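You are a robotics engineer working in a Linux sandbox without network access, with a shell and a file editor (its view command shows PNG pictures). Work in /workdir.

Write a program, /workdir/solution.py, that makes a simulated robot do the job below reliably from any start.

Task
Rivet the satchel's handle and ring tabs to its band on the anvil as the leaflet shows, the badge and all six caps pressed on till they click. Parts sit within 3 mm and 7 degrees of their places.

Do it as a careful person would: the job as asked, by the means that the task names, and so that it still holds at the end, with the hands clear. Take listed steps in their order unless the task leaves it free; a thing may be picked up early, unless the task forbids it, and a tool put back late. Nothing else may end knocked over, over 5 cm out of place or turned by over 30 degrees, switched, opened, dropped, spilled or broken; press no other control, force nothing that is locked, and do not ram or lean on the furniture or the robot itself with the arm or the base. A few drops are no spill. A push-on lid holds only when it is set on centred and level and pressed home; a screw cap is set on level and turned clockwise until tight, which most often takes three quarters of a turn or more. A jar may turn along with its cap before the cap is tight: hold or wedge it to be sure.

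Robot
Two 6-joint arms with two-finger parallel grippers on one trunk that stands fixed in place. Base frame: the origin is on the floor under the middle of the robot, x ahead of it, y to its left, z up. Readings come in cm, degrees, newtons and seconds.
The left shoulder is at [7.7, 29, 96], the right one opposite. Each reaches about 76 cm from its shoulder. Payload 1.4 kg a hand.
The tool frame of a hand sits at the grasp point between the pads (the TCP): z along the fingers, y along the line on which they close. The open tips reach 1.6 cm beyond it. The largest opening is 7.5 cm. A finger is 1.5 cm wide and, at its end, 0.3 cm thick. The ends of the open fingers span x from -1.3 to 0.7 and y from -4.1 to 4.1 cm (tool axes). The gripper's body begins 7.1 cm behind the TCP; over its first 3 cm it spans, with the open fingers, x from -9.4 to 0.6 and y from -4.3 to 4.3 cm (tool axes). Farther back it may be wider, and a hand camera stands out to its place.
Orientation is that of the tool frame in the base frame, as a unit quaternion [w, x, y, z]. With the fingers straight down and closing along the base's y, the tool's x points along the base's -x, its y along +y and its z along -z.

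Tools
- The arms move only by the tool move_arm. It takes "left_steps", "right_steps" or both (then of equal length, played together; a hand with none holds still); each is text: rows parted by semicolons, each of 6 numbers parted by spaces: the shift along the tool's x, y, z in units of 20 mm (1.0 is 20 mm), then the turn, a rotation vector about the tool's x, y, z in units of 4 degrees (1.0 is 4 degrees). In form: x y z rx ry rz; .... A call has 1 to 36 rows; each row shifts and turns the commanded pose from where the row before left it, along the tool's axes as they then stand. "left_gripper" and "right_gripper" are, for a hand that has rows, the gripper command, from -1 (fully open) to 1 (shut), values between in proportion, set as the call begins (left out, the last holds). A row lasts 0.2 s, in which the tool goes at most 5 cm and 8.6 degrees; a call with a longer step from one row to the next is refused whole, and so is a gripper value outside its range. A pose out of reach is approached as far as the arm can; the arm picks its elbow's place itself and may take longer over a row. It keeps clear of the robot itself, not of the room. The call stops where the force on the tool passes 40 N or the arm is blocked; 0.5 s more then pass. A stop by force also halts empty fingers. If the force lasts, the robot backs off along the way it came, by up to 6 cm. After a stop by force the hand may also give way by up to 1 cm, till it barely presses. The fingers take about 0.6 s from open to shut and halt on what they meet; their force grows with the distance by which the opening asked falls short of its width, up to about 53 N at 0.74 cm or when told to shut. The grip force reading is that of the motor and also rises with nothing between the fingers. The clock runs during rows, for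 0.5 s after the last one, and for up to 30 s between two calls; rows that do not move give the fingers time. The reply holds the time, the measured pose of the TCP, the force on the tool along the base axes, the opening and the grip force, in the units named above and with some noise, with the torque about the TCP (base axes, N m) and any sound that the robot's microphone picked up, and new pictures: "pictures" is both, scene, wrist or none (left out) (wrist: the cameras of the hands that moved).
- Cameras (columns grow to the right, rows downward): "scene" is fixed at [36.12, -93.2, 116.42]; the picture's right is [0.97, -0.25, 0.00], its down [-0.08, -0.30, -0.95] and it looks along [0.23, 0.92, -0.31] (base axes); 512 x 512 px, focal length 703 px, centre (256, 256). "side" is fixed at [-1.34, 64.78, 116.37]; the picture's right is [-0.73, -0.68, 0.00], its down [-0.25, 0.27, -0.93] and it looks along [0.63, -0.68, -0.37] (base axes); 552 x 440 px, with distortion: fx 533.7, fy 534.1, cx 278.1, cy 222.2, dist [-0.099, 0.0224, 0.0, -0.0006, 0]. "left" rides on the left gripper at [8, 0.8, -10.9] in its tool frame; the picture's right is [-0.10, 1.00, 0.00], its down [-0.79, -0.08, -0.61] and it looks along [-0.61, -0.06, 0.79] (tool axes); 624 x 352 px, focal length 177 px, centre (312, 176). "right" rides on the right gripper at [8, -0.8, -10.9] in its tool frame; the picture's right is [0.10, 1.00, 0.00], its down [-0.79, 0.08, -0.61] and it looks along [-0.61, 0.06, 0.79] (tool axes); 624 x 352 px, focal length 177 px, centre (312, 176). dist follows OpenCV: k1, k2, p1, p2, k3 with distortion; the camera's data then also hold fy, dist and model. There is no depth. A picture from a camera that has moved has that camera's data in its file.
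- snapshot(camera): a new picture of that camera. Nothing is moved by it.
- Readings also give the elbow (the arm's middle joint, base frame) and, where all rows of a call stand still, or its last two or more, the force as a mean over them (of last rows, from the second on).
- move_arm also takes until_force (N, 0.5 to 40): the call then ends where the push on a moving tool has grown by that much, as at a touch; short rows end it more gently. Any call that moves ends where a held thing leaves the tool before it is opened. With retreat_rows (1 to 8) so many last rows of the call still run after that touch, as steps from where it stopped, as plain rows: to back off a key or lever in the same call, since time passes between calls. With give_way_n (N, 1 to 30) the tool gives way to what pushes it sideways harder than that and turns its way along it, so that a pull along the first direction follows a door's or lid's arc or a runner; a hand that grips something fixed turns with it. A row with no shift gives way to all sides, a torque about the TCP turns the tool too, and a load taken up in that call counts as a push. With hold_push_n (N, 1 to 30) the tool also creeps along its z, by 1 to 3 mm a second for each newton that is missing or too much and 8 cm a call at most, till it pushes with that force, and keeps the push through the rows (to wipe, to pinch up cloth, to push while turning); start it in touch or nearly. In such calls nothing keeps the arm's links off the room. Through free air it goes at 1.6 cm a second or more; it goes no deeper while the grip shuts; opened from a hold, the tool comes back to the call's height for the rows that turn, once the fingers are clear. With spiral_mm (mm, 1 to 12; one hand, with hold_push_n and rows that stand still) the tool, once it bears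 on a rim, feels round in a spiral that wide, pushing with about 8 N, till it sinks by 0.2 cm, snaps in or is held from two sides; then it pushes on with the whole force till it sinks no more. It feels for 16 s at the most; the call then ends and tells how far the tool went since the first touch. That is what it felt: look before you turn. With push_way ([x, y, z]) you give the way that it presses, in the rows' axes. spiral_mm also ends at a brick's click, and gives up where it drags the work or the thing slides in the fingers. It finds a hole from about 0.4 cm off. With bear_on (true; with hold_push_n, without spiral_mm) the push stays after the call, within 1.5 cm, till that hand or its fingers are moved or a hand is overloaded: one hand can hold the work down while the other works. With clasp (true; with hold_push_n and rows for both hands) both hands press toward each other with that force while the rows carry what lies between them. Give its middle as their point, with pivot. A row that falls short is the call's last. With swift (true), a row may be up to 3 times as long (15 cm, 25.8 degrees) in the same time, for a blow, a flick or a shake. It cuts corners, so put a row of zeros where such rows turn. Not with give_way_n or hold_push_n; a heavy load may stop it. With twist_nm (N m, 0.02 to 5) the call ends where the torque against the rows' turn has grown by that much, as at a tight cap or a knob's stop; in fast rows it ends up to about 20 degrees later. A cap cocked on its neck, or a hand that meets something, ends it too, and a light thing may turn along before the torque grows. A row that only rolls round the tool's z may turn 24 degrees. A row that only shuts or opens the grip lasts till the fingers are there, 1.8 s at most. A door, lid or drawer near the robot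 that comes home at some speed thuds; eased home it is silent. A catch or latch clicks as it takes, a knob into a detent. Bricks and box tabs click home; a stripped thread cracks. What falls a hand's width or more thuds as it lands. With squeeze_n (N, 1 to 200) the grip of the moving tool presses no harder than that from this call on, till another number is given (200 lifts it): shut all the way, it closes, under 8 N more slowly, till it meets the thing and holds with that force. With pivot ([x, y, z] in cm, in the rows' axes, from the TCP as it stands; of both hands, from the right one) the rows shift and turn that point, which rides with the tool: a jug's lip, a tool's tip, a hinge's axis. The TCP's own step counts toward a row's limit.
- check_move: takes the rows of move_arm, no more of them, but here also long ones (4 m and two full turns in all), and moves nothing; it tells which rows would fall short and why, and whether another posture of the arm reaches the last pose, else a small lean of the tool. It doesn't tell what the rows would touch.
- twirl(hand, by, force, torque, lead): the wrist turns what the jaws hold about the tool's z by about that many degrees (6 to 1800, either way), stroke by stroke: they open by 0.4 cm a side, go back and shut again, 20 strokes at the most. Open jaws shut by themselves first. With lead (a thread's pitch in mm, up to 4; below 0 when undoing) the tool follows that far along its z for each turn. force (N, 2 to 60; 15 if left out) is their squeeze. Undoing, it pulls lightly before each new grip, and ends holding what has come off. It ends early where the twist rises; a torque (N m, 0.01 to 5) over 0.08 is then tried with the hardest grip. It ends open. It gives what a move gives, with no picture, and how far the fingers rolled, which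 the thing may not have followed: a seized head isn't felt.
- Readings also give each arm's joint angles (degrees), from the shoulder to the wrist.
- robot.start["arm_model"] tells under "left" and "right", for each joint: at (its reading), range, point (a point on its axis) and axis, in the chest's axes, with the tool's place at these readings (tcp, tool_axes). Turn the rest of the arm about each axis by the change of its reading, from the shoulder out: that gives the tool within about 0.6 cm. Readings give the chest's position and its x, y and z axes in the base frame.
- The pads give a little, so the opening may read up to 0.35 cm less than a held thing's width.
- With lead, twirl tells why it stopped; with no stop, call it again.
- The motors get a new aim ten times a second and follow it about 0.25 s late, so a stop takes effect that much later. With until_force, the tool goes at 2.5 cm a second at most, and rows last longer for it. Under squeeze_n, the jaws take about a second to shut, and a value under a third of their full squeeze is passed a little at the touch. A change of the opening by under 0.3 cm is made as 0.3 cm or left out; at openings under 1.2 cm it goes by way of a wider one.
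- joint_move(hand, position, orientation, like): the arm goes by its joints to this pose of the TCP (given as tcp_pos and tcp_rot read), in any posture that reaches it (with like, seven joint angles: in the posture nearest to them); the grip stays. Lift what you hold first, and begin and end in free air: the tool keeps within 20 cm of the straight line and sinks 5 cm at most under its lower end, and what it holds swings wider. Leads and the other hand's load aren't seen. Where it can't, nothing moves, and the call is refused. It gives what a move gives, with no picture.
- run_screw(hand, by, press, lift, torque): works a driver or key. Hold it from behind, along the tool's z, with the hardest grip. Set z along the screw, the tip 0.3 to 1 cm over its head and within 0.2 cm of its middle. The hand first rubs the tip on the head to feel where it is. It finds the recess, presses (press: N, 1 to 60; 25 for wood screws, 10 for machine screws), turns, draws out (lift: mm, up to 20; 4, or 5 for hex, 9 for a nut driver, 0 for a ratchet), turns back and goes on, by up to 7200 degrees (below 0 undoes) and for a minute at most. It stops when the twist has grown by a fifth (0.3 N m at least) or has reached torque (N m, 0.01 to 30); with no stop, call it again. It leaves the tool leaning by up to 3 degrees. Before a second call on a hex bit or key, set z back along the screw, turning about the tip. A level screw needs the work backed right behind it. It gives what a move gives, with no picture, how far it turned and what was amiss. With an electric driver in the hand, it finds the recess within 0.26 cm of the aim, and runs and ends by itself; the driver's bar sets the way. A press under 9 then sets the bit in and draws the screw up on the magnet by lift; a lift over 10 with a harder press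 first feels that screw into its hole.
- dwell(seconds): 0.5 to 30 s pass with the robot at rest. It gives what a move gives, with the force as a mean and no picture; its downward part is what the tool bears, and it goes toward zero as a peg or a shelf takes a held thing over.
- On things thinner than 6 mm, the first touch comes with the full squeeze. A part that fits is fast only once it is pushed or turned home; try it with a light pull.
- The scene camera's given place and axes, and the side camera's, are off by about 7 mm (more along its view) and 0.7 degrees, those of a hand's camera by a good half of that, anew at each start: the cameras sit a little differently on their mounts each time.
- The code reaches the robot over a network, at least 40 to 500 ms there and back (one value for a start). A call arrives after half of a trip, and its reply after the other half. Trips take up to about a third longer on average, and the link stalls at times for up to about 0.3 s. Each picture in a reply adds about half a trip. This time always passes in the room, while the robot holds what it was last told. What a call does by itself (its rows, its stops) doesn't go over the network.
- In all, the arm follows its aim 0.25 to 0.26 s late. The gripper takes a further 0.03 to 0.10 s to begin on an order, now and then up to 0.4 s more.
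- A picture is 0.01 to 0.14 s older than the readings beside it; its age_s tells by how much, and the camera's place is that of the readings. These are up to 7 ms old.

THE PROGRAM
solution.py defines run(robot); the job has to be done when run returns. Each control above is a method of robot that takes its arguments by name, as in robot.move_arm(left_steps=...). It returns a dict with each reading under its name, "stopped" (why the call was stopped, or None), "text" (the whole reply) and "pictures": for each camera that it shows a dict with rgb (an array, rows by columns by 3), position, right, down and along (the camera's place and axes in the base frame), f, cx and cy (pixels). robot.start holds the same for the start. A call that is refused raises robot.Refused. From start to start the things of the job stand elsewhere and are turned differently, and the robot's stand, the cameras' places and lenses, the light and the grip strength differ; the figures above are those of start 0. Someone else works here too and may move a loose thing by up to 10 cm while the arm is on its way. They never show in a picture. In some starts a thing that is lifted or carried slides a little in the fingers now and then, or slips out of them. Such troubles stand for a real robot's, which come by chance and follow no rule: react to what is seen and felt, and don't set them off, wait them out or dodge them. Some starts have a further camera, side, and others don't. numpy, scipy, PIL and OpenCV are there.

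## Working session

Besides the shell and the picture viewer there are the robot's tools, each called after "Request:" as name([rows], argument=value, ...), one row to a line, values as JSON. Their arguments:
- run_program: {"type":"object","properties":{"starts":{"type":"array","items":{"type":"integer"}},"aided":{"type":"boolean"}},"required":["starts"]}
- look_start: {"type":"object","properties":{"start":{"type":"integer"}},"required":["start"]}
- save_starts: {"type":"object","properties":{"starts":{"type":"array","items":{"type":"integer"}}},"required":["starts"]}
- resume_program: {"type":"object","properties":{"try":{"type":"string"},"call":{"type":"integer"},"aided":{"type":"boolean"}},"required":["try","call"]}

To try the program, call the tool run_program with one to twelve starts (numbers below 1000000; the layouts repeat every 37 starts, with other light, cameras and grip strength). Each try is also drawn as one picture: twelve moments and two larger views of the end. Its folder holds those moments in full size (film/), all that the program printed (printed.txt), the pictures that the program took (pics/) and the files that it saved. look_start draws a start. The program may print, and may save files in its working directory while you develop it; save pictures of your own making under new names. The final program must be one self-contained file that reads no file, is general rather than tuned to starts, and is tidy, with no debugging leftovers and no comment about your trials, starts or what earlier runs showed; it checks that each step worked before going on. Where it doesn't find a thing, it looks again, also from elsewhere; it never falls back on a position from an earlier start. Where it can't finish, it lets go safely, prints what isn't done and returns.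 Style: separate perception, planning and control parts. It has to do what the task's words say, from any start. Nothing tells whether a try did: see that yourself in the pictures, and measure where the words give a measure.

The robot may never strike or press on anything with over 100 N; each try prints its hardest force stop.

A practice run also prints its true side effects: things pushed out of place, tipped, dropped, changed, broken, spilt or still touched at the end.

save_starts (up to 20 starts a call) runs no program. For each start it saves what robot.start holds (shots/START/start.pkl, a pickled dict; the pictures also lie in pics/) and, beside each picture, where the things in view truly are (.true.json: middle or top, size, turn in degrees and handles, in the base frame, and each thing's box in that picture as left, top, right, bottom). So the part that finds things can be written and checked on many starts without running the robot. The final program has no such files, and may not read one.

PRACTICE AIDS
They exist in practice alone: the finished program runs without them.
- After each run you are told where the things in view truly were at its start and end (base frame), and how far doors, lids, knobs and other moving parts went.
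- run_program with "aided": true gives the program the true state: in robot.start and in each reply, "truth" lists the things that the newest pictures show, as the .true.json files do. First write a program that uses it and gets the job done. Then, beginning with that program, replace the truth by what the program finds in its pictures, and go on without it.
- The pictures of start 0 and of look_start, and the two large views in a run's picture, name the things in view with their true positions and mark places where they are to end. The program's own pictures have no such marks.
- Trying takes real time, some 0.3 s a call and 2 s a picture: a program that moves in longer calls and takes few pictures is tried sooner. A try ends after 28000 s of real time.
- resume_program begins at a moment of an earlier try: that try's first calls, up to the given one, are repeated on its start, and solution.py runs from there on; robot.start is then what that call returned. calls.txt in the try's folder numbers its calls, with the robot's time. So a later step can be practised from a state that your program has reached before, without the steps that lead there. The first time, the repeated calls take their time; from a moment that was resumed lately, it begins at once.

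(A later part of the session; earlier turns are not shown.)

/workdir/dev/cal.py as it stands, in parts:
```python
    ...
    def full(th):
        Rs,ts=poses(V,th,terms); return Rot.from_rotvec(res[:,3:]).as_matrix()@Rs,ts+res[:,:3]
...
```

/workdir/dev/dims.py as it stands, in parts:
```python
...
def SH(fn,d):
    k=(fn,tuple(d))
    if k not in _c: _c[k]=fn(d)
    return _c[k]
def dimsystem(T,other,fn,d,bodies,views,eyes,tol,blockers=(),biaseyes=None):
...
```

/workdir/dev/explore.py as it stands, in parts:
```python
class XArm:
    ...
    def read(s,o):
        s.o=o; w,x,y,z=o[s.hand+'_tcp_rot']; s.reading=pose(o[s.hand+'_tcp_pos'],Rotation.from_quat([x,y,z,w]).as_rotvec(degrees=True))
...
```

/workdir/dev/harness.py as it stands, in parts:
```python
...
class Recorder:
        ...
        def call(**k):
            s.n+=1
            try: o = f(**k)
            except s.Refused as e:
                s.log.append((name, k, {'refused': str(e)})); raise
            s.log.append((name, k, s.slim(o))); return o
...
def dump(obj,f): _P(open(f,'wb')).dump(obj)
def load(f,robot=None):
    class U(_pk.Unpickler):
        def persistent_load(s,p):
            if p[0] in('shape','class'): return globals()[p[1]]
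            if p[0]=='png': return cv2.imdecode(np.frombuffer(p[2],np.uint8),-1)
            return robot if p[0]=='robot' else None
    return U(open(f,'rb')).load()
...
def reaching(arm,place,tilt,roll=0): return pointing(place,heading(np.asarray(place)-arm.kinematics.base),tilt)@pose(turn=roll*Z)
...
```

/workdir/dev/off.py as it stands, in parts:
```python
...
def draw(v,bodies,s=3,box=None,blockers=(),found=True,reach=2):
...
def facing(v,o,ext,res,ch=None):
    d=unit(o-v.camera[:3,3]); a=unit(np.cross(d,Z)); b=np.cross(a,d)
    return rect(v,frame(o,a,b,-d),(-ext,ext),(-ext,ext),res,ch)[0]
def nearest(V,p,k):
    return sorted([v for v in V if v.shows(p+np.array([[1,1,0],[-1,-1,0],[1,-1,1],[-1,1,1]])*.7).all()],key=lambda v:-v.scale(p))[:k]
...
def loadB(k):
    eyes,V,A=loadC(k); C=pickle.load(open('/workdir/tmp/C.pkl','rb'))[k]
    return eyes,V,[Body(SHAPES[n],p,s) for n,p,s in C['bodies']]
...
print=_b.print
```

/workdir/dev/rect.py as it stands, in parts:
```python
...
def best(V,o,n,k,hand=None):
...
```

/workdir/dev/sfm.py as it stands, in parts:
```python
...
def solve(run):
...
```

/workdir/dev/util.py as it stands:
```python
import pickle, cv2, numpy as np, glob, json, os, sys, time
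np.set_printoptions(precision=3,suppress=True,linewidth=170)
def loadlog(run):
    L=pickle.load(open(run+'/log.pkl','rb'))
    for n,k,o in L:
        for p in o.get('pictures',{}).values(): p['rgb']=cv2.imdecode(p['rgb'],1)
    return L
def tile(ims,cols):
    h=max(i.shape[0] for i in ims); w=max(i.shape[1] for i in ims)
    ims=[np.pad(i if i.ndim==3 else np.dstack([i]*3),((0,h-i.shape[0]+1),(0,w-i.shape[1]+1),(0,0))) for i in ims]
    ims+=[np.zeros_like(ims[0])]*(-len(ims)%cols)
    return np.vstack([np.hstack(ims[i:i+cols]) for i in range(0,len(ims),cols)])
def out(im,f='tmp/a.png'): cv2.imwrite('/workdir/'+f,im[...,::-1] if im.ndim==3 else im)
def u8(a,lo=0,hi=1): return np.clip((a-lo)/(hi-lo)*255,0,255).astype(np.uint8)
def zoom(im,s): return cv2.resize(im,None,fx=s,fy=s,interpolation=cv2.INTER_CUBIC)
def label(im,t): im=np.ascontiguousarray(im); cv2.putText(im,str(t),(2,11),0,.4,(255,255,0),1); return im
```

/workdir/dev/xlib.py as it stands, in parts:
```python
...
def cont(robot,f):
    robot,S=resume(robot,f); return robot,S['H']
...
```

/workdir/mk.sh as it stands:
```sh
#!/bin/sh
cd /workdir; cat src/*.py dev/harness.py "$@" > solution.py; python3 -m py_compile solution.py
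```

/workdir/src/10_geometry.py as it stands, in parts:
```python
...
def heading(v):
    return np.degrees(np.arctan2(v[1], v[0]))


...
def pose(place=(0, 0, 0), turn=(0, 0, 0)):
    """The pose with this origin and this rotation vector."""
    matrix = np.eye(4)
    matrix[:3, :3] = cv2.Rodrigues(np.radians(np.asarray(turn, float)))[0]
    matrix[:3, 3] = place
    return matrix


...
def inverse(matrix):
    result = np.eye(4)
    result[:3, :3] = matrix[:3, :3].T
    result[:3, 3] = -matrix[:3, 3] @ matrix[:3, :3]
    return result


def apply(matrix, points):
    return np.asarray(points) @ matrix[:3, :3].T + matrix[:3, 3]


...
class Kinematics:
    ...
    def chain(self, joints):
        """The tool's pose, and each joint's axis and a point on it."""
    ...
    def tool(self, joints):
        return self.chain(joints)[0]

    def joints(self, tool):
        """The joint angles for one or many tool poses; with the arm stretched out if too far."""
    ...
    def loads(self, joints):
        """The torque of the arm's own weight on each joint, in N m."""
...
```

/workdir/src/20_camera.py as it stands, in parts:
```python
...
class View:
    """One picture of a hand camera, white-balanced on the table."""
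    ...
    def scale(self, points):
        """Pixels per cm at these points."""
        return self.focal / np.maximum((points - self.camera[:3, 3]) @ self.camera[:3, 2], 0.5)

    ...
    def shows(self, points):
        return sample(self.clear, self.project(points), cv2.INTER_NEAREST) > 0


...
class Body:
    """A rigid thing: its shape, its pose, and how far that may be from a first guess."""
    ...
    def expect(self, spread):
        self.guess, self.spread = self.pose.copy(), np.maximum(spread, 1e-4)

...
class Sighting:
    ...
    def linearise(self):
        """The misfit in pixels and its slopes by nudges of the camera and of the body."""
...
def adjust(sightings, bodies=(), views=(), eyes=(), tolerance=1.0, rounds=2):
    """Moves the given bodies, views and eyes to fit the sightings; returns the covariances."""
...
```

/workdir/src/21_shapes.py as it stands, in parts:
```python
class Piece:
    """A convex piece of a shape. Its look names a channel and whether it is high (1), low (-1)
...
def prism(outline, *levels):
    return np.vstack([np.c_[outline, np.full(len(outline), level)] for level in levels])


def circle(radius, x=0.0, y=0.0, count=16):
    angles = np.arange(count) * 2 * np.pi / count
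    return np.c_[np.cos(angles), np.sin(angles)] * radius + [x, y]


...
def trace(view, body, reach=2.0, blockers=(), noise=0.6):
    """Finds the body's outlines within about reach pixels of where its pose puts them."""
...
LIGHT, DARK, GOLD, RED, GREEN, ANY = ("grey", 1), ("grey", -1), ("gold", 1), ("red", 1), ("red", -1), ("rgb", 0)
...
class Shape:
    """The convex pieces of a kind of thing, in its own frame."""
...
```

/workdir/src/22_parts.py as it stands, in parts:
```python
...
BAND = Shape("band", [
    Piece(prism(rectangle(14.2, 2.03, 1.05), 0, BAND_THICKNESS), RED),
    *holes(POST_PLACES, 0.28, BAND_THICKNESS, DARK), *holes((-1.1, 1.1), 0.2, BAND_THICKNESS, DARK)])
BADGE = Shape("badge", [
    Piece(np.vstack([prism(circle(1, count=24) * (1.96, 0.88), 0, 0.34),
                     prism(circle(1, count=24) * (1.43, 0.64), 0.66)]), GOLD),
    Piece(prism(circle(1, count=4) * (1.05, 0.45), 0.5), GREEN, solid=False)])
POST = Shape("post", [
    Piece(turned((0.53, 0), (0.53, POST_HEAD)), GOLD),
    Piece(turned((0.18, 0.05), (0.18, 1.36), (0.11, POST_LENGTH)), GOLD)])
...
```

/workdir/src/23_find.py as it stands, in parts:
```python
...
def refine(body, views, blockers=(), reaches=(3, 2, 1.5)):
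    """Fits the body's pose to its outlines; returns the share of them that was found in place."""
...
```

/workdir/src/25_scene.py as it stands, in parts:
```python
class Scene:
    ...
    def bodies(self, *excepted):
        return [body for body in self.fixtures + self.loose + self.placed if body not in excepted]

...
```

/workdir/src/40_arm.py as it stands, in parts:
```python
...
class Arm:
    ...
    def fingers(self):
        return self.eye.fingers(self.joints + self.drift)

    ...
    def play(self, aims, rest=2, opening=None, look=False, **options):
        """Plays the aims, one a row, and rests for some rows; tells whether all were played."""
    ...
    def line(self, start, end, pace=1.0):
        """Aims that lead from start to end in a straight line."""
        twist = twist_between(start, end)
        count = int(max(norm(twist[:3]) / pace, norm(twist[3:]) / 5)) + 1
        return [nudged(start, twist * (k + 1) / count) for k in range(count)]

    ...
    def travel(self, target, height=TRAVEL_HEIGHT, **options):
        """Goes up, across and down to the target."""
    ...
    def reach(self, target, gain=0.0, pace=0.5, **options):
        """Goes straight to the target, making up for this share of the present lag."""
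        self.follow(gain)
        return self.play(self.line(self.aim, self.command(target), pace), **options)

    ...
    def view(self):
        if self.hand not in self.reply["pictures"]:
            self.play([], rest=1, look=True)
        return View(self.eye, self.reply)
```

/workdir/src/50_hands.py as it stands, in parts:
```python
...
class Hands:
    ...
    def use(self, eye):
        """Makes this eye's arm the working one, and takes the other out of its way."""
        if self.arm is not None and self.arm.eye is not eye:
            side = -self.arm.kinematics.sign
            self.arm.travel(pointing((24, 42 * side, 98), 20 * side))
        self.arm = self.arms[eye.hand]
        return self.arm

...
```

Request:
resume_program(try="026_start4", call=318, aided=true)

```text
start 4: the program ran to its end; ended at 1024 s after 54 calls; force stops 0; side effects: none; picture: runs/030_start4/film.png
truly, at the start (base frame, cm): stiffening strip middle [47.9, 24.6, 76.1], turned -12.0 degrees; leather band middle [46.5, 18.0, 76.2], turned -12.0 degrees; rivet post middle [32.1, -9.2, 74.8], turned 42.0 degrees; rivet post middle [53.7, -29.2, 74.8], turned 164.0 degrees; rivet post middle [58.3, -28.6, 74.8], turned 136.0 degrees; rivet post middle [43.7, -26.7, 76.0], turned 90.0 degrees; rivet post middle [28.6, -22.9, 74.8], turned -14.0 degrees; rivet post middle [50.6, -26.6, 74.8], turned 11.0 degrees; leather handle middle [60.0, -12.8, 76.7], turned 90.0 degrees; ring tab middle [30.5, -31.5, 75.5], turned 86.0 degrees; ring tab middle [36.1, 8.5, 75.5], turned -14.0 degrees; rivet cap middle [40.2, -21.5, 74.5], turned -1.0 degrees; rivet cap middle [54.4, -13.8, 74.5], turned -117.0 degrees; rivet cap middle [34.0, -14.3, 74.5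], turned 100.0 degrees; rivet cap middle [52.9, -23.0, 74.5], turned -72.0 degrees; rivet cap middle [37.5, -17.2, 74.5], turned 142.0 degrees
truly, at the end (base frame, cm): stiffening strip middle [52.4, -6.6, 74.1], turned -89.0 degrees; leather band middle [48.7, -5.8, 76.8], turned -90.0 degrees; rivet post middle [48.8, 6.3, 76.8], turned -136.0 degrees; rivet post middle [48.7, -13.3, 76.8], turned 110.0 degrees; rivet post middle [48.7, -15.4, 76.8], turned 45.0 degrees; rivet post middle [48.8, 1.7, 76.8], turned -71.0 degrees; rivet post middle [48.7, -17.9, 76.8], turned 94.0 degrees; rivet post middle [39.8, 4.3, 74.4], turned -116.0 degrees; leather handle middle [60.0, -12.8, 76.7], turned 90.0 degrees; ring tab middle [30.5, -31.5, 75.5], turned 86.0 degrees; ring tab middle [36.1, 8.5, 75.5], turned -14.0 degrees; rivet cap middle [40.2, -21.5, 74.5], turned -1.0 degrees; rivet cap middle [55.8, -13.9, 74.5], turned -111.0 degrees; rivet cap middle [34.0, -14.3, 74.5], turned 100.0 degrees; rivet cap middle [52.9, -23.0, 74.5], turned -72.0 degrees; rivet cap middle [37.5, -17.2, 74.5], turned 142.0 degrees
```

```bash
cd /workdir && cat runs/030_start4/dev.txt | tr -s ' ' | cut -c1-300
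```

```text
right [25.45 48.16 80.74 37.11 89.45 -1.41]
touch pos [-0.05 -0. 0.04] lag [ 0.04 0. -0.04 -0.02 0.15 0.21] jlag [-0.03 0.24 -0.36 0.27 -0.1 -0.23] F [0.92 0.37 0.53] t 866.9 []
press 20 pos [-0.25 -0.05 -0.23] lag [-4.31 -2.09 -5.17 -4.71 9.72 0.33] jlag [-0. 5.83 2.71 2.27 0.03 -0.34] F [-0.24 0.24 19.11] t 870.9 []
press 30 pos [-0.52 -0.17 -0.52] lag [-6.54 -3.15 -7.19 -6.93 13.82 0.36] jlag [ 0.1 8.29 4.55 2.63 0.32 -0.28] F [-0.2 0.39 27.39] t 873.5 []
press 33 pos [-0.72 -0.26 -0.98] lag [-7.11 -3.42 -7.36 -7.47 15.14 0.36] jlag [ 0.06 8.93 4.31 3.64 0.24 -0.31] F [ 0.47 0.35 28.2 ] t 875.1 []
press 36 pos [-0.75 -0.3 -1.02] lag [-7.86 -3.75 -7.93 -8.28 16.13 0.4 ] jlag [ 0.22 9.49 5.31 3.33 0.58 -0.21] F [-0.43 -0.03 30.18] t 876.8 []
press 38 pos [-0.09 0.07 0.06] lag [ 0. 0. 0. -0. 0. -0.] jlag [-0. 0. -0. 0. -0. -0.] F [-0.4 -0.17 32.37] t 878.1 ['stopped in row 4 (right hand): the arm was blocked (hand on something outside); the commanded pose is now the ']
wanted [-9.14 -4.3 -9.33 -8.92 19.08 -0.03] [-0.19 10.99 6.31 3.68 -0.22 0.22]
pre pos [-0.5 -0.31 -0.41] lag [-5.28 -2.41 -6.19 -4.93 11.26 0.01] jlag [-0.02 6.72 4.24 1.33 -0.38 0. ] F [-0.2 0.33 23.98] t 885.4 []
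hold pos [-0.72 -0.43 -0.95] lag [-5.06 -2.29 -5.66 -4.49 10.43 0.01] jlag [-0.02 5.86 4.54 0.95 -0.42 0.01] F [-2.12 -0.71 28.37] t 890.0 []
hold pos [-0.73 -0.41 -0.95] lag [-5.05 -2.31 -5.66 -4.47 10.32 0.01] jlag [-0.04 5.76 4.73 0.74 -0.4 -0.01] F [-2.6 -0.83 30.07] t 894.6 []
hold pos [-0.72 -0.41 -0.95] lag [-5.06 -2.31 -5.66 -4.47 10.32 0.01] jlag [-0.03 5.74 4.77 0.73 -0.4 -0. ] F [-2.96 -0.87 30.35] t 899.2 []
lift pos [-0.47 -0.34 -0.35] lag [-5.31 -2.37 -3.26 -4.9 11.15 0.01] jlag [ 0.04 2.77 4.15 5.26 -0.35 0.06] F [ 1.65 1.26 20.26] t 901.6 []
lift pos [-0.74 -0.36 -0.11] lag [-5.04 -2.35 -0.49 -4.88 11.04 -0.1 ] jlag [-0.08 -0.02 2.27 9.81 -0.34 0.06] F [4.13 1.88 7.99] t 904.0 []
lift pos [-6.18 -2.94 -0.22] lag [ 0.42 0.25 2.5 0.92 -1.26 -0.05] jlag [-0.05 -2.89 -1.24 2.6 -0.29 -0.01] F [ 0.08 -0.12 -0.6 ] t 906.4 []
lift pos [-5.97 -2.86 2.42] lag [ 0.23 0.18 2.84 0.97 -1.48 -0.05] jlag [-0.01 -3.4 -1.14 2.78 -0.24 0.04] F [ 0.02 0.04 -0.45] t 908.8 []
left [37.62 81.32 17.2 82.22 89.65 -2.11]
touch pos [-3.26 2.48 -0.32] lag [ 0.02 0. -0.16 -0.03 0.1 -0.08] jlag [-0.03 1.22 -2.13 0.97 -0.08 -0.11] F [-0.76 0.45 0.77] t 921.7 []
press 20 pos [-4.75 3.45 -2.97] lag [-1.33 1.12 -3.83 3.08 3.26 -0.01] jlag [ 0.05 3.62 2.65 -1.81 0.44 0.1 ] F [ 0.11 -0.66 11.62] t 925.7 []
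press 30 pos [-5. 3.52 -3.09] lag [-2.77 2.3 -6.61 5.45 6.61 -0.11] jlag [-0.05 6.66 4.39 -2.48 0.31 -0.1 ] F [ 1.99 -1.73 20.84] t 928.3 []
press 33 pos [-5.01 3.56 -3.23] lag [-3.29 2.66 -7.31 6.25 7.64 -0.11] jlag [-0.01 7.49 4.86 -2.49 0.3 -0.06] F [ 1.85 -1.57 22.71] t 929.9 []
press 36 pos [-5.17 3.66 -3.26] lag [-3.67 2.97 -8.11 6.82 8.4 -0.11] jlag [-0.03 8.48 5.19 -2.84 0.3 -0.07] F [ 0.09 -0.54 25.33] t 931.5 []
press 38 pos [-5.15 3.61 -3.31] lag [-4.07 3.3 -8.6 7.42 9.27 -0.1 ] jlag [-0.06 9.03 5.67 -2.82 0.25 -0.11] F [ 2.85 -2.39 26.49] t 932.9 []
press 40 pos [-5.34 3.74 -2.73] lag [ 0. 0. 0. -0. -0. 0.] jlag [ 0. 0. -0. 0. 0. -0.] F [ 2.83 -2.48 28.08] t 934.6 ['stopped in row 4 (left hand): the arm was blocked (hand on something outside); the commanded pose is now the m']
wanted [ -6.36 4.73 -11.91 11.16 15.24 0.07] [-0. 13.18 6.56 -0.9 -0.55 0.06]
pre pos [-3.97 3.08 -2.29] lag [-2.95 2.11 -5.97 5.4 7.39 0. ] jlag [ 0.07 8.22 -0.46 1.38 -0.23 0.04] F [ 1.29 -1.63 17.84] t 943.3 []
hold pos [-4.36 3.33 -2.09] lag [ 0. 0. 0. -0. -0. 0.] jlag [ 0. 0. -0. 0. 0. -0.] F [ 1.1 -1.11 26.09] t 948.3 ['stopped in row 20 (left hand): the arm was blocked (hand on something outside); the commanded pose is now the ']
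hold pos [-4.24 3.05 -2.83] lag [-0.13 0.29 0.75 0.82 0.92 -0.01] jlag [-0.14 1.94 -5.36 4.65 0.1 -0.14] F [-1.76 1.21 16.63] t 952.9 []
hold pos [-4.23 3.09 -2.95] lag [-0.14 0.24 0.87 0.41 0.83 -0.25] jlag [-0.14 0.93 -3.65 3.63 -0.15 -0.41] F [-5.28 3.33 28.08] t 957.5 []
lift pos [-4.22 3.13 -2.86] lag [-0.15 0.21 3.79 0.86 1.4 -0.15] jlag [ -0.12 5.2 -18.79 15.22 -0.15 -0.28] F [-0.89 0.12 21.57] t 959.9 []
lift pos [-4.36 3.07 -2.88] lag [-0.02 0.27 6.81 1.23 1.38 -0.12] jlag [ -0.17 2.93 -20.78 19.69 0.14 -0.28] F [-1.27 1.08 11.83] t 962.3 []
lift pos [-4.43 3.13 -2.89] lag [ 0.06 0.21 9.81 1.33 1.34 -0.12] jlag [ -0.13 0.37 -22.06 23.56 0.25 -0.25] F [-0.24 -0.2 3.61] t 964.7 []
lift pos [-5. 3.55 -1.39] lag [ 0.64 -0.22 11.3 0.4 0.1 -0.01] jlag [ -0.16 -1.41 -21.6 23.33 0.27 -0.15] F [ 1.11 -0.87 -0.6 ] t 967.1 []
right [33.56 41.85 97.95 6.38 89.19 -1.85]
touch pos [0.16 0.05 0.21] lag [-0.16 -0.05 -0.22 0.1 0.05 -0.08] jlag [ 0.03 -0.02 0.66 -0.66 -0.03 0.16] F [0.15 0.17 0.67] t 980.8 []
press 20 pos [-0.3 -0.31 -0.3 ] lag [ -7.76 -5.02 -7.18 -11.25 16.81 0.07] jlag [ 0.16 6.33 3.6 10.3 0.12 0.04] F [-0.85 -0.36 17.65] t 986.8 []
press 30 pos [0.19 0.17 0.07] lag [ 0. 0. 0. -0. 0. 0.] jlag [-0. 0. -0. 0. -0. -0.] F [ 0.07 -0.74 26.5 ] t 990.7 ['stopped in row 14 (right hand): the arm was blocked (hand on something outside); the commanded pose is now the']
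wanted [-12.44 -8.24 -9.86 -17.3 26.18 -0.14] [-0.19 9.43 6.19 15.66 -0.12 0.34]
pre pos [0.17 0.04 0.25] lag [ 0. 0. 0. -0. 0. 0.] jlag [ 0. -0. -0. 0. -0. -0.] F [-0.4 -0.43 23.05] t 1001.0 ['stopped in row 33 (right hand): the arm was blocked (hand on something outside); the commanded pose is now the']
hold pos [ 3.16 1.77 -2.27] lag [-2.98 -1.73 2.42 1.86 -1.69 0.18] jlag [ 0.03 -10.57 14.79 -6.66 -0.59 0.22] F [-9.04 -6.22 15.17] t 1005.6 []
hold pos [ 3.15 1.81 -2.29] lag [-2.97 -1.77 2.43 2.25 -2.18 0.23] jlag [ -0.04 -10.97 15.81 -7.91 -0.7 0.14] F [-14.68 -10.12 25.58] t 1010.2 []
hold pos [ 3.17 1.81 -2.3 ] lag [-2.99 -1.76 2.43 2.43 -2.39 0.27] jlag [ -0.03 -11.15 16.29 -8.47 -0.75 0.12] F [-14.48 -9.84 26.4 ] t 1014.9 []
lift pos [ 3.18 1.78 -2.14] lag [-3. -1.74 5.27 2.28 -2.28 0.22] jlag [ 0.02 -14.53 14.46 -3.1 -0.63 0.18] F [-5.16 -3.57 12.48] t 1017.3 []
lift pos [ 3.17 1.86 -1.95] lag [-2.99 -1.81 8.07 2.18 -2.32 0.18] jlag [ -0.01 -17.5 12.2 2.16 -0.55 0.12] F [-0.44 -0.57 -0.23] t 1019.6 []
lift pos [3.11 1.97 0.46] lag [-2.91 -1.92 8.65 2.13 -2.56 -0.21] jlag [ -0.07 -17.43 10.25 3.86 -0.21 0.31] F [-0.08 -0.21 -0.57] t 1022.0 []
lift pos [3.45 2.16 3.58] lag [-3.24 -2.09 8.5 2. -2.6 -0.14] jlag [ 0.02 -17.08 9.71 4.09 -0.09 0.25] F [ 0.14 0.61 -0.83] t 1024.5 []
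```

```bash
cd /workdir
cat > tmp/v.py <<'E'
exec(open('/workdir/dev/off.py').read())
V=load('runs/029_start4/views.pkl'); H=load('runs/029_start4/state.pkl')['H']; sc=H.scene
b=[b for b in sc.placed if b.shape is BADGE][0]; band=[b for b in sc.placed if b.shape is BAND][0]
print(len(V), band.place); ims=[]
for i in (6,7,8,9,10):
    v=V[i]; B=Body(BAND,band.pose,(.5,.5,0,0,0,1)); 
    g=Body(BADGE,pose((47.5,-6.2,77.26) if i>7 else v.fingers[:3,3]-Z*1.3,90*Z),(1,1,0.01,0,0,3))
    q=refine(g,[v],(),(8,5,3,2,1.5)); q2=refine(B,[v],[g],(4,3,2,1.5)); print(i,v.slack,q,g.place,q2,B.place,heading(B.pose[:3,0]),apply(inverse(v.fingers),g.place))
    if i in (8,9): ims.append(draw(v,[g,B,sc.anvil],4,(190,0,430,220),[g,B]))
out(tile(ims,2)[:, :1922])
E
python3 tmp/v.py
```

```text
20 [47.25 -5.78 76.63]
6 [ 0.05  0.02  0.04 -0.06  0.12 -0.05] 1.0 [47.73 -6.54 78.21] 0.9351851851851852 [47.37 -6.09 76.63] -89.65582308066936 [0.32 0.03 1.26]
7 [ 0.16  0.01  0.   -0.08  0.09 -0.02] 0.96875 [47.87 -6.49 77.4 ] 0.9494949494949495 [47.37 -6.07 76.63] -89.60460132642827 [0.34 0.03 1.26]
8 [-0.14  0.06 -0.13 -0.01  0.01 -0.15] 0.9696969696969697 [47.5  -6.33 77.26] 0.8985507246376812 [47.33 -5.92 76.63] -89.6185392271151 [0.21 0.02 1.46]
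9 [ 0.01  0.06 -0.09 -0.09 -0.13 -0.21] 0.7469879518072289 [47.03 -6.27 77.27] 0.9250814332247557 [47.14 -6.   76.63] -89.93492446499687 [ 4.37 -0.    0.06]
10 [ 0.23 -0.02 -0.01  0.01  0.05 -0.07] 0.7761194029850746 [47.16 -6.38 77.26] 0.7666666666666667 [47.23 -6.03 76.63] -90.07165726913917 [ 4.45 -0.47 -0.18]
```

View /workdir/tmp/a.png

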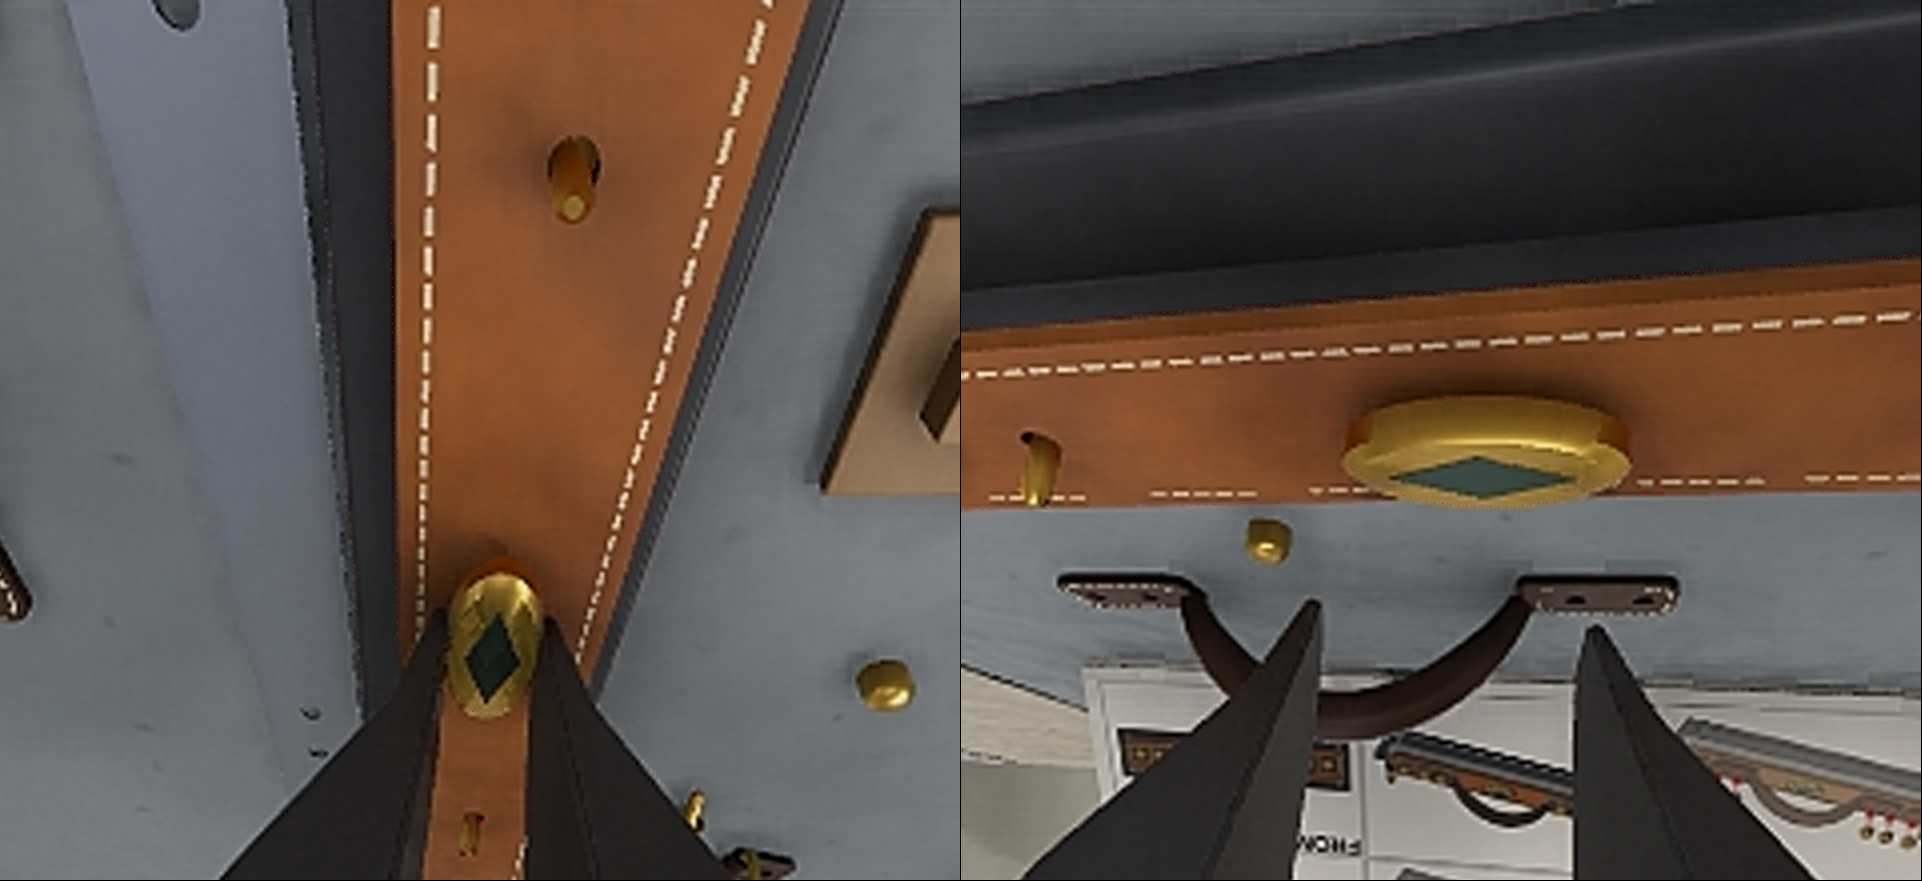

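```bash
cd /workdir && cat > dev/x4.py <<'E'
def run(robot):
    robot,H=cont(robot,'023_start4/state.pkl'); sc=H.scene; H.held=None; rng=np.random.default_rng(0); D=[]
    for hand,p,tilt,roll in (('right',(45,-13,81.5),10,0),('left',(45,8,82),25,40)):
        a=H.use(H.arms[hand].eye); T=reaching(a,p,tilt,roll); a.travel(T,opening=6); a.reach(T,1); j0=a.kinematics.joints(a.aim)
        for k in range(30):
            j=j0+rng.normal(size=6)*np.array([.4,.3,.3,.6,.8,.8])*(1 if k<20 else .3)
            a.play([a.kinematics.tool(j)],rest=3,look=True); D.append((a.view(),a.kinematics.joints(a.aim),a.force,np.array(a.reply[hand+'_ft_force']),np.array(a.reply[hand+'_ft_torque'])))
    dump(dict(D=D,H=H),'play.pkl')
E
./mk.sh dev/xlib.py dev/x4.py
```

```text
(no output)
```

Request:
resume_program(try="023_start4", call=152)

```text
start 4: the program ran to its end; ended at 500 s after 65 calls; force stops 0; side effects: none; picture: runs/031_start4/film.png
truly, at the start (base frame, cm): stiffening strip middle [47.9, 24.6, 76.1], turned -12.0 degrees; leather band middle [46.5, 18.0, 76.2], turned -12.0 degrees; rivet post middle [32.1, -9.2, 74.8], turned 42.0 degrees; rivet post middle [53.7, -29.2, 74.8], turned 164.0 degrees; rivet post middle [58.3, -28.6, 74.8], turned 136.0 degrees; rivet post middle [43.7, -26.7, 76.0], turned 90.0 degrees; rivet post middle [28.6, -22.9, 74.8], turned -14.0 degrees; rivet post middle [50.6, -26.6, 74.8], turned 11.0 degrees; leather handle middle [60.0, -12.8, 76.7], turned 90.0 degrees; ring tab middle [30.5, -31.5, 75.5], turned 86.0 degrees; ring tab middle [36.1, 8.5, 75.5], turned -14.0 degrees; rivet cap middle [40.2, -21.5, 74.5], turned -1.0 degrees; rivet cap middle [54.4, -13.8, 74.5], turned -117.0 degrees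; rivet cap middle [34.0, -14.3, 74.5], turned 100.0 degrees; rivet cap middle [52.9, -23.0, 74.5], turned -72.0 degrees; rivet cap middle [37.5, -17.2, 74.5], turned 142.0 degrees
truly, at the end (base frame, cm): stiffening strip middle [47.9, 24.6, 76.1], turned -12.0 degrees; leather band middle [46.5, 18.0, 76.2], turned -12.0 degrees; rivet post middle [47.5, 6.0, 77.3], turned 67.0 degrees; rivet post middle [47.4, -13.6, 77.2], turned 29.0 degrees; rivet post middle [47.4, -15.6, 77.2], turned 166.0 degrees; rivet post middle [47.5, 1.5, 77.3], turned 150.0 degrees; rivet post middle [47.5, -18.1, 77.3], turned -119.0 degrees; rivet post middle [47.5, 3.5, 77.3], turned 42.0 degrees; leather handle middle [60.0, -12.8, 76.7], turned 90.0 degrees; ring tab middle [30.5, -31.5, 75.5], turned 86.0 degrees; ring tab middle [36.1, 8.5, 75.5], turned -14.0 degrees; rivet cap middle [40.2, -21.5, 74.5], turned -1.0 degrees; rivet cap middle [54.4, -13.8, 74.5], turned -117.0 degrees; rivet cap middle [34.0, -14.3, 74.5], turned 100.0 degrees; rivet cap middle [52.9, -23.0, 74.5], turned -72.0 degrees; rivet cap middle [37.5, -17.2, 74.5], turned 142.0 degrees
```

```bash
cd /workdir && cat > tmp/v.py <<'E'
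exec(open('/workdir/dev/off.py').read())
S=load('runs/031_start4/play.pkl'); sc=S['H'].scene; View.SLACK=np.array([.3,.15,.15,.3,.3,.3]); R={}
for hand in ('right','left'):
    D=[d for d in S['D'] if d[0].eye.hand==hand]; V=[d[0] for d in D]; B=[b for b in sc.bodies() if b.shape not in (POST,) and (b.shape.radius>5 or V[0].shows(b.place) and V[0].scale(b.place)>5)]
    for b in B: b.expect((.1,.1,.05,0,0,.3))
    for r in (3,2,1.5,1.5): adjust([trace(v,b,r,sc.bodies()) for v in V for b in B],B,V,tolerance=r/2.5)
    sl=np.array([v.slack for v in V]); sl-=sl.mean(0); lag=np.array([d[1]-d[0].joints for d in D]); dj=np.diff([v.joints for v in V],axis=0,prepend=V[0].joints[None]); tau=[]
    for v,_,F,F1,M in D:
        T,ax,pt=v.eye.kinematics.chain(v.joints); tau.append(-(np.cross(ax,T[:3,3]-pt)@F*.01+ax@M))
    tau=np.array(tau); R[hand]=(sl,lag,dj,tau); print(hand,'slack sd',sl.std(0),'lag sd',lag.std(0),'tau sd',tau.std(0),'load',V[0].eye.kinematics.loads(V[0].joints))
    for n,x in (('lag',lag),('dj',np.sign(dj)),('tau',tau)): print(n,[round(np.corrcoef(sl[:,j],x[:,j])[0,1],2) for j in range(6)])
pickle.dump(R,open('tmp/R.pkl','wb'))
ims=[]
for hand in R:
  for w in (1,3):
    for j in range(6):
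        im=np.full((200,200,3),255,np.uint8); x=R[hand][w][:,j]; x=(x-x.mean()*(w==1))/(abs(x-x.mean()*(w==1)).max()*1.1)
        cv2.line(im,(100,0),(100,200),(200,200,200)); cv2.line(im,(0,50),(200,50),(200,200,200))
        for a,b in zip(x,R[hand][0][:,j]): cv2.circle(im,(int(100+100*a),int(100-b*250)),2,(200,0,0),-1)
        ims.append(im)
out(tile(ims,6))
E
python3 tmp/v.py
```

```text
right slack sd [0.1  0.02 0.04 0.03 0.03 0.02] lag sd [0.15 0.2  0.3  0.27 0.16 0.18] tau sd [0.09 0.12 0.25 0.19 0.03 0.02] load [ 0.   10.43  4.86  0.18  0.01  0.  ]
lag [np.float64(-0.68), np.float64(0.07), np.float64(0.33), np.float64(0.0), np.float64(-0.61), np.float64(0.04)]
dj [np.float64(-0.68), np.float64(-0.37), np.float64(0.13), np.float64(-0.13), np.float64(-0.62), np.float64(-0.39)]
tau [np.float64(-0.4), np.float64(0.38), np.float64(-0.08), np.float64(-0.13), np.float64(0.04), np.float64(-0.32)]
left slack sd [0.09 0.02 0.03 0.03 0.04 0.02] lag sd [0.12 0.25 0.23 0.28 0.18 0.17] tau sd [0.09 0.13 0.19 0.13 0.04 0.03] load [ 0.    9.4   4.84  0.51 -0.01 -0.  ]
lag [np.float64(-0.59), np.float64(0.34), np.float64(0.18), np.float64(-0.34), np.float64(-0.38), np.float64(-0.34)]
dj [np.float64(-0.83), np.float64(-0.37), np.float64(0.04), np.float64(0.06), np.float64(-0.24), np.float64(-0.43)]
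tau [np.float64(-0.63), np.float64(-0.2), np.float64(0.17), np.float64(0.13), np.float64(-0.11), np.float64(0.02)]
```

View /workdir/tmp/a.png

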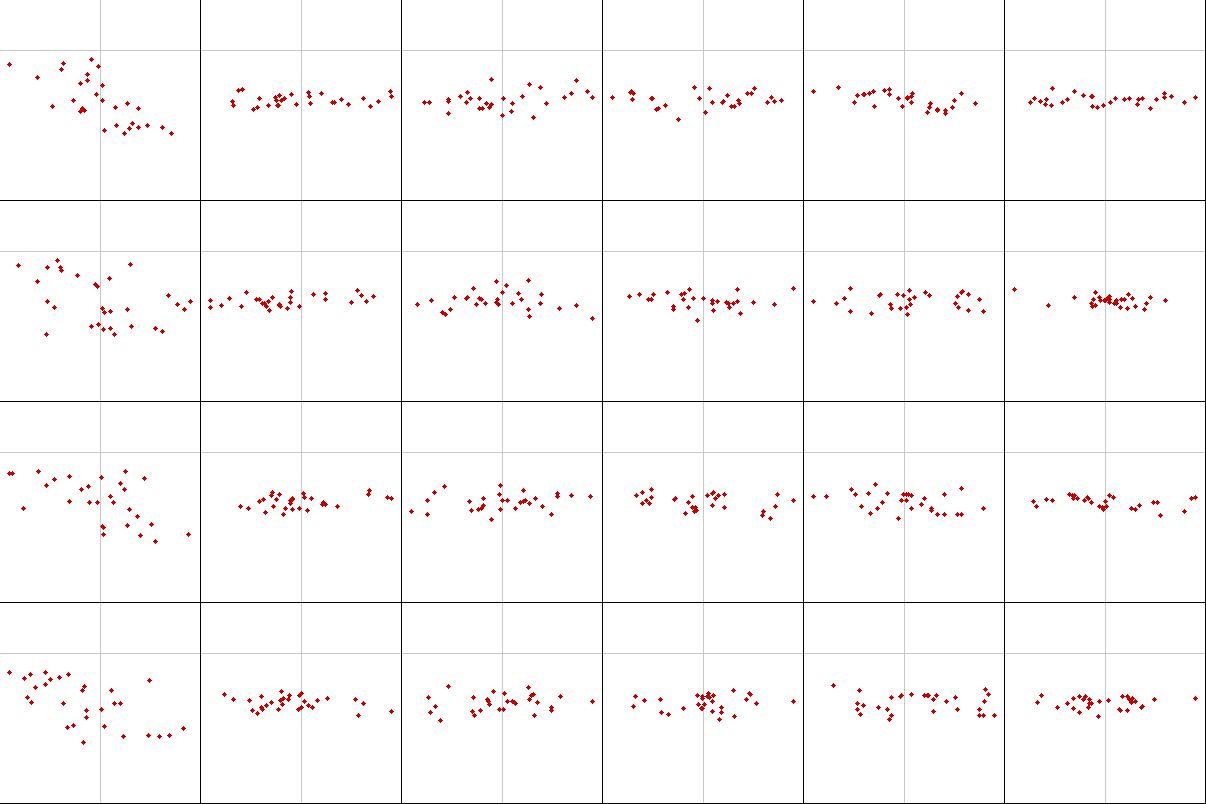

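```bash
cd /workdir && cat > tmp/v.py <<'E'
exec(open('/workdir/dev/off.py').read())
R=pickle.load(open('tmp/R.pkl','rb')); ims=[]
for hand,(sl,lag,dj,tau) in R.items():
    da=dj+np.diff(lag,axis=0,prepend=lag[:1]); best=[]
    for b in (.08,.1,.12,.15):
      for al in (.3,.5,1,2,10):
        s=0; P=[]
        for d in dj[:,0]: s=np.clip(s-al*d,-b,b); P.append(s)
        best.append((round(np.std((sl[:,0]-P)[1:]),3),b,al))
    print(hand,sorted(best)[:3])
    for j in range(6):
        e=(sl[:,j]-lag[:,j])[1:]; e=e-e.mean(); x=da[1:,j]; im=np.full((200,200,3),255,np.uint8); cv2.line(im,(100,0),(100,200),(200,200,200)); cv2.line(im,(0,50),(200,50),(200,200,200)); cv2.line(im,(0,150),(200,150),(200,200,200))
        for a,b in zip(x,e): cv2.circle(im,(int(100+50*a),int(100-b*125)),2,(200,0,0),-1)
        ims.append(im)
out(tile(ims,6))
E
python3 tmp/v.py
```

```text
right [(np.float64(0.03), 0.1, 1), (np.float64(0.03), 0.12, 1), (np.float64(0.038), 0.12, 2)]
left [(np.float64(0.029), 0.1, 1), (np.float64(0.032), 0.12, 1), (np.float64(0.036), 0.08, 1)]
```

View /workdir/tmp/a.png

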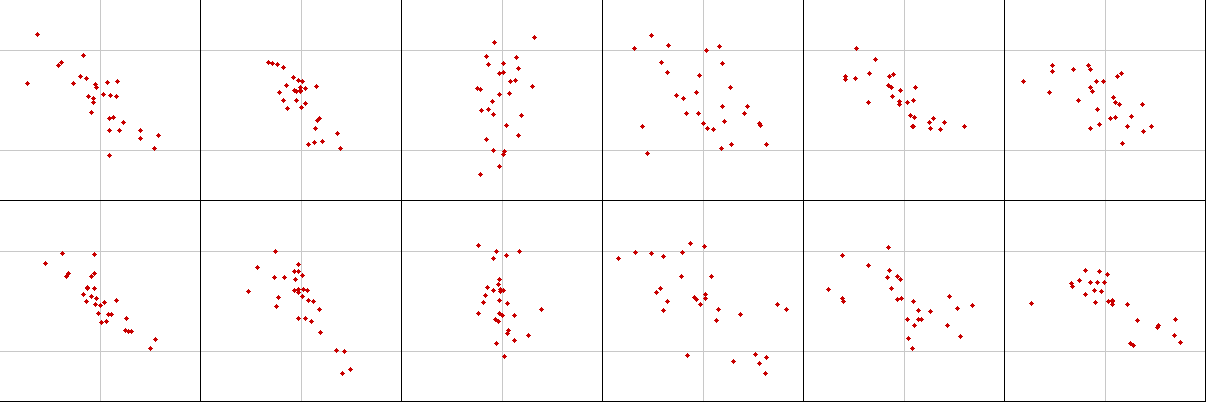

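```bash
cd /workdir
cat dev/dims.py; cat > tmp/v.py <<'E'
exec(open('/workdir/dev/off.py').read())
ims=[]
for k in (2,4,22):
    eyes,V,B=loadB(k); g=[b for b in B if b.shape is BADGE][0]; print(k,g.place)
    vs=nearest(V,g.place,6)
    ims+=[draw(v,[g],8,20) if i<2 else zoom(facing(v,g.place+.3*Z,2.6,.0325),2) for i,v in enumerate(vs[:4])]
    for z in (.45,.5,.55,.6,.65,.7):
        res=[]
        for a,c in ((1.0,.42),(1.05,.45),(1.1,.45),(1.1,.5),(1.2,.5)):
            b=Body(Shape('d',[Piece(prism(circle(1,count=4)*(a,c),z-.01,z),DARK)]),g.pose,(.3,.3,0,0,0,3)); refine(b,vs); res.append(np.sqrt(np.mean(np.concatenate([np.minimum(trace(v,b,1.5).linearise()[0]**2,1) for v in vs]))))
        print(z,np.array(res),b.place-g.place)
out(tile(ims,4))
E
python3 tmp/v.py
```

```text
from scipy.spatial import cKDTree
def dimrows(s,fn,d,blockers=()):
    "slope of each misfit by the dims, and edge polarity"
    b=s.body; keep=b.shape
    def samp(dd):
        b.shape=SH(fn,dd); o=list(outline_samples(s.view,b,blockers))
        return np.vstack([x[1] for x in o]),np.vstack([x[2] for x in o]),np.concatenate([np.full(len(x[1]),x[0][1]) for x in o]),np.vstack([x[3] for x in o])
    J=np.zeros((len(s.points),len(d)))
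    P,U,sg,N=samp(d); i0=cKDTree(np.c_[P,N]).query(np.c_[s.points,s.directions])[1]
    for k in range(len(d)):
        P2,U2,_,N2=samp(d+1e-3*np.eye(len(d))[k]); dist,i=cKDTree(np.c_[P2,N2*.01]).query(np.c_[s.points,s.directions*.01])
        J[:,k]=np.clip(np.sum((U2[i]-U[i0])*s.directions,1)/1e-3*(dist<.02),-60,60)
    b.shape=keep
    return J,sg[i0]
_c={}
def SH(fn,d):
    k=(fn,tuple(d))
    if k not in _c: _c[k]=fn(d)
    return _c[k]
def dimsystem(T,other,fn,d,bodies,views,eyes,tol,blockers=(),biaseyes=None):
    "reduced normal equations for dims; T are sightings of the shape"
    slots,size={},len(d)
    be=biaseyes or []
    for it in (*bodies,*views,*eyes):
        w=len(Eye.SPREAD) if it in eyes else 6; slots[it]=np.arange(size,size+w); size+=w
    for e in be: slots[(e,'b')]=np.arange(size,size+1); size+=1
    W=np.concatenate([np.zeros(len(d))]+[b.spread**-2. for b in bodies]+[View.SLACK**-2.]*len(views)+[Eye.SPREAD**-2.]*len(eyes)+[np.ones(len(be))*4])
    g=W*np.concatenate([np.zeros(len(d))]+[twist_between(b.guess,b.pose) for b in bodies]+[v.slack for v in views]+[e.errors for e in eyes]+[np.zeros(len(be))]); H=np.diag(W)
    for s in T+other:
        if not len(s.points): continue
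        r,bc,bb=s.linearise(); v=s.view
        bl=[(slots[i],j) for i,j in((s.body,bb),(v,bc@v.by_slack),(v.eye,bc@v.by_errors)) if i in slots]
        if any(s is t for t in T):
            J,sg=dimrows(s,fn,d,blockers); bl.append((np.arange(len(d)),J))
            if be: bl.append((slots[(v.eye,'b')],sg[:,None]*1.))
        if not bl: continue
        ix=np.concatenate([b[0] for b in bl]); J=np.hstack([b[1] for b in bl]); w=s.noise**-2./(1+(r/tol)**2)
        H[np.ix_(ix,ix)]+=J.T@(J*w[:,None]); g[ix]+=J.T@(w*r)
    n=len(d); K=np.linalg.solve(H[n:,n:],np.c_[H[n:,:n],g[n:]])
    return H[:n,:n]-H[:n,n:]@K[:,:n],g[:n]-H[:n,n:]@K[:,n],(lambda dd:-(K[:,n]+K[:,:n]@dd)[len(K)-len(be):])
2 [30.92  8.61 75.38]
0.45 [0.85 0.83 0.84 0.86 0.84] [0.03 0.07 0.  ]
0.5 [0.82 0.81 0.8  0.82 0.8 ] [0.02 0.08 0.  ]
0.55 [0.78 0.79 0.79 0.74 0.68] [0.01 0.06 0.  ]
0.6 [0.79 0.81 0.8  0.66 0.54] [0.01 0.07 0.  ]
0.65 [0.86 0.82 0.8  0.7  0.61] [-0.    0.04 -0.  ]
0.7 [0.79 0.78 0.79 0.76 0.68] [-0.03  0.06 -0.  ]
4 [ 39.62 -10.89  75.39]
0.45 [0.86 0.84 0.82 0.81 0.77] [0.01 0.02 0.  ]
0.5 [0.9  0.89 0.87 0.75 0.64] [0.01 0.01 0.  ]
0.55 [0.87 0.87 0.84 0.73 0.54] [ 0. -0.  0.]
0.6 [0.83 0.81 0.79 0.72 0.6 ] [-0.01 -0.   -0.  ]
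0.65 [0.8  0.78 0.79 0.77 0.72] [-0.02  0.02 -0.  ]
0.7 [0.76 0.8  0.81 0.83 0.8 ] [-0.02  0.05 -0.  ]
22 [40.39  1.36 75.37]
0.45 [0.82 0.86 0.83 0.8  0.74] [0.01 0.01 0.  ]
0.5 [0.81 0.86 0.86 0.8  0.67] [-0.    0.02  0.  ]
0.55 [0.82 0.85 0.84 0.8  0.61] [-0.02  0.01  0.  ]
0.6 [0.53 0.77 0.78 0.76 0.58] [-0.03  0.   -0.  ]
0.65 [0.71 0.83 0.86 0.75 0.62] [-0.05 -0.   -0.  ]
0.7 [0.82 0.82 0.86 0.75 0.68] [-0.06  0.01 -0.  ]
```

View /workdir/tmp/a.png

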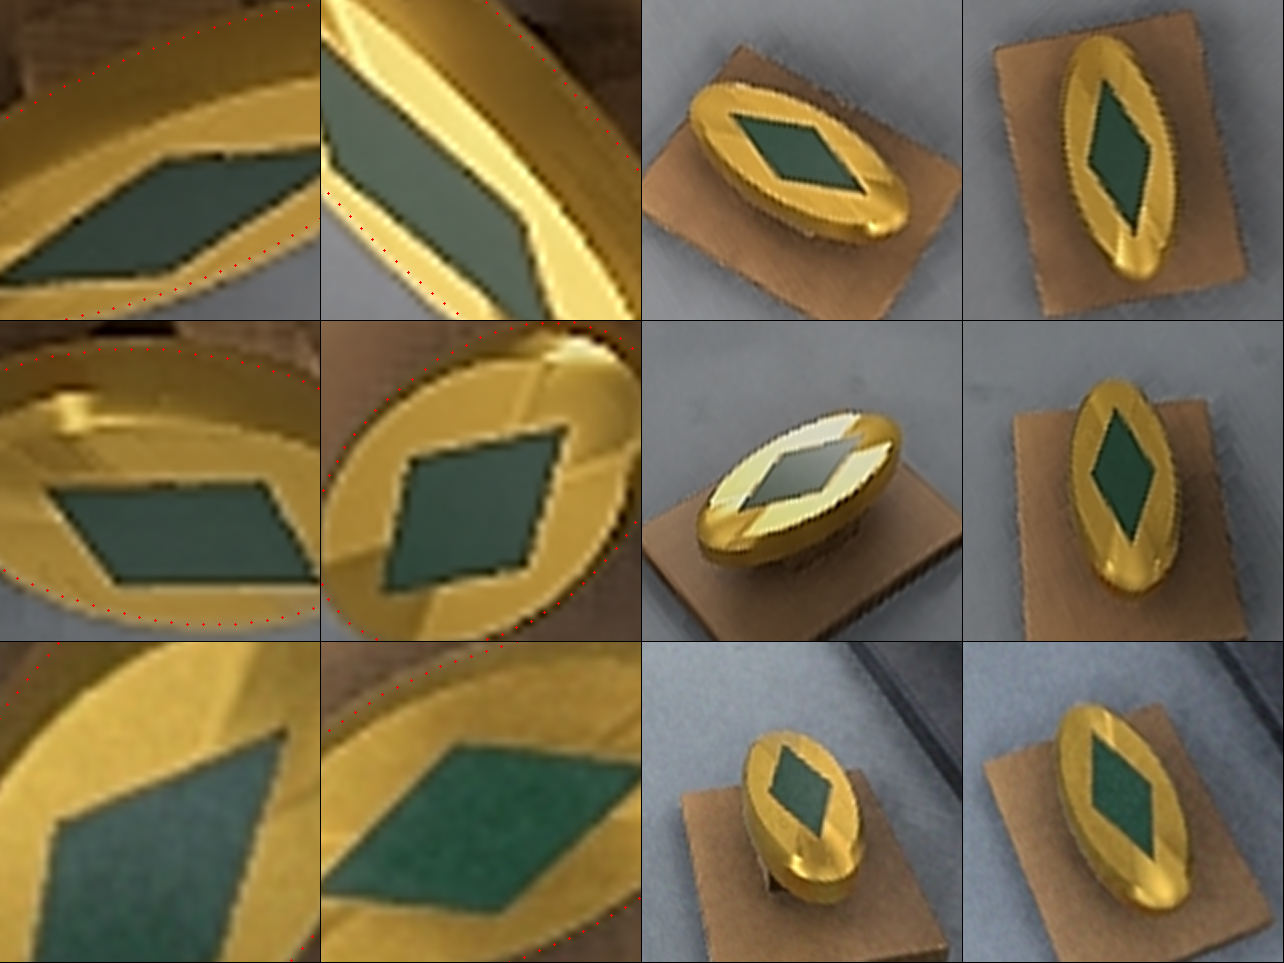

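```bash
cd /workdir && cat > tmp/v.py <<'E'
exec(open('/workdir/dev/off.py').read()); exec(open('/workdir/dev/dims.py').read())
fn=lambda d:Shape('d',[Piece(prism(circle(1,count=4)*d[:2],d[2]-.005,d[2]),DARK)])
for k in (2,4,22):
    eyes,V,B=loadB(k); g=[b for b in B if b.shape is BADGE][0]; vs=nearest(V,g.place,6); d=np.array([1.25,.55,.6]); g.pose[2,3]=75.4
    b=Body(SH(fn,d),g.pose,(.3,.3,0,0,0,3))
    for r in (4,3,2,1.5,1.5):
        refine(b,vs,(),(r,)); T=[trace(v,b,r) for v in vs]; Hh,gg,_=dimsystem(T,[],fn,d,[b],[],[],r/2.5); d=d-np.linalg.solve(Hh,gg); b.shape=SH(fn,d)
    print(k,d,refine(b,vs),b.place-g.place)
E
python3 tmp/v.py
```

```text
2 [1.35 0.53 0.58] 0.9745454545454545 [0.   0.04 0.  ]
4 [1.33 0.52 0.54] 0.9814814814814815 [ 0.    0.01 -0.  ]
22 [1.32 0.52 0.55] 0.9874476987447699 [-0.03 -0.   -0.  ]
```

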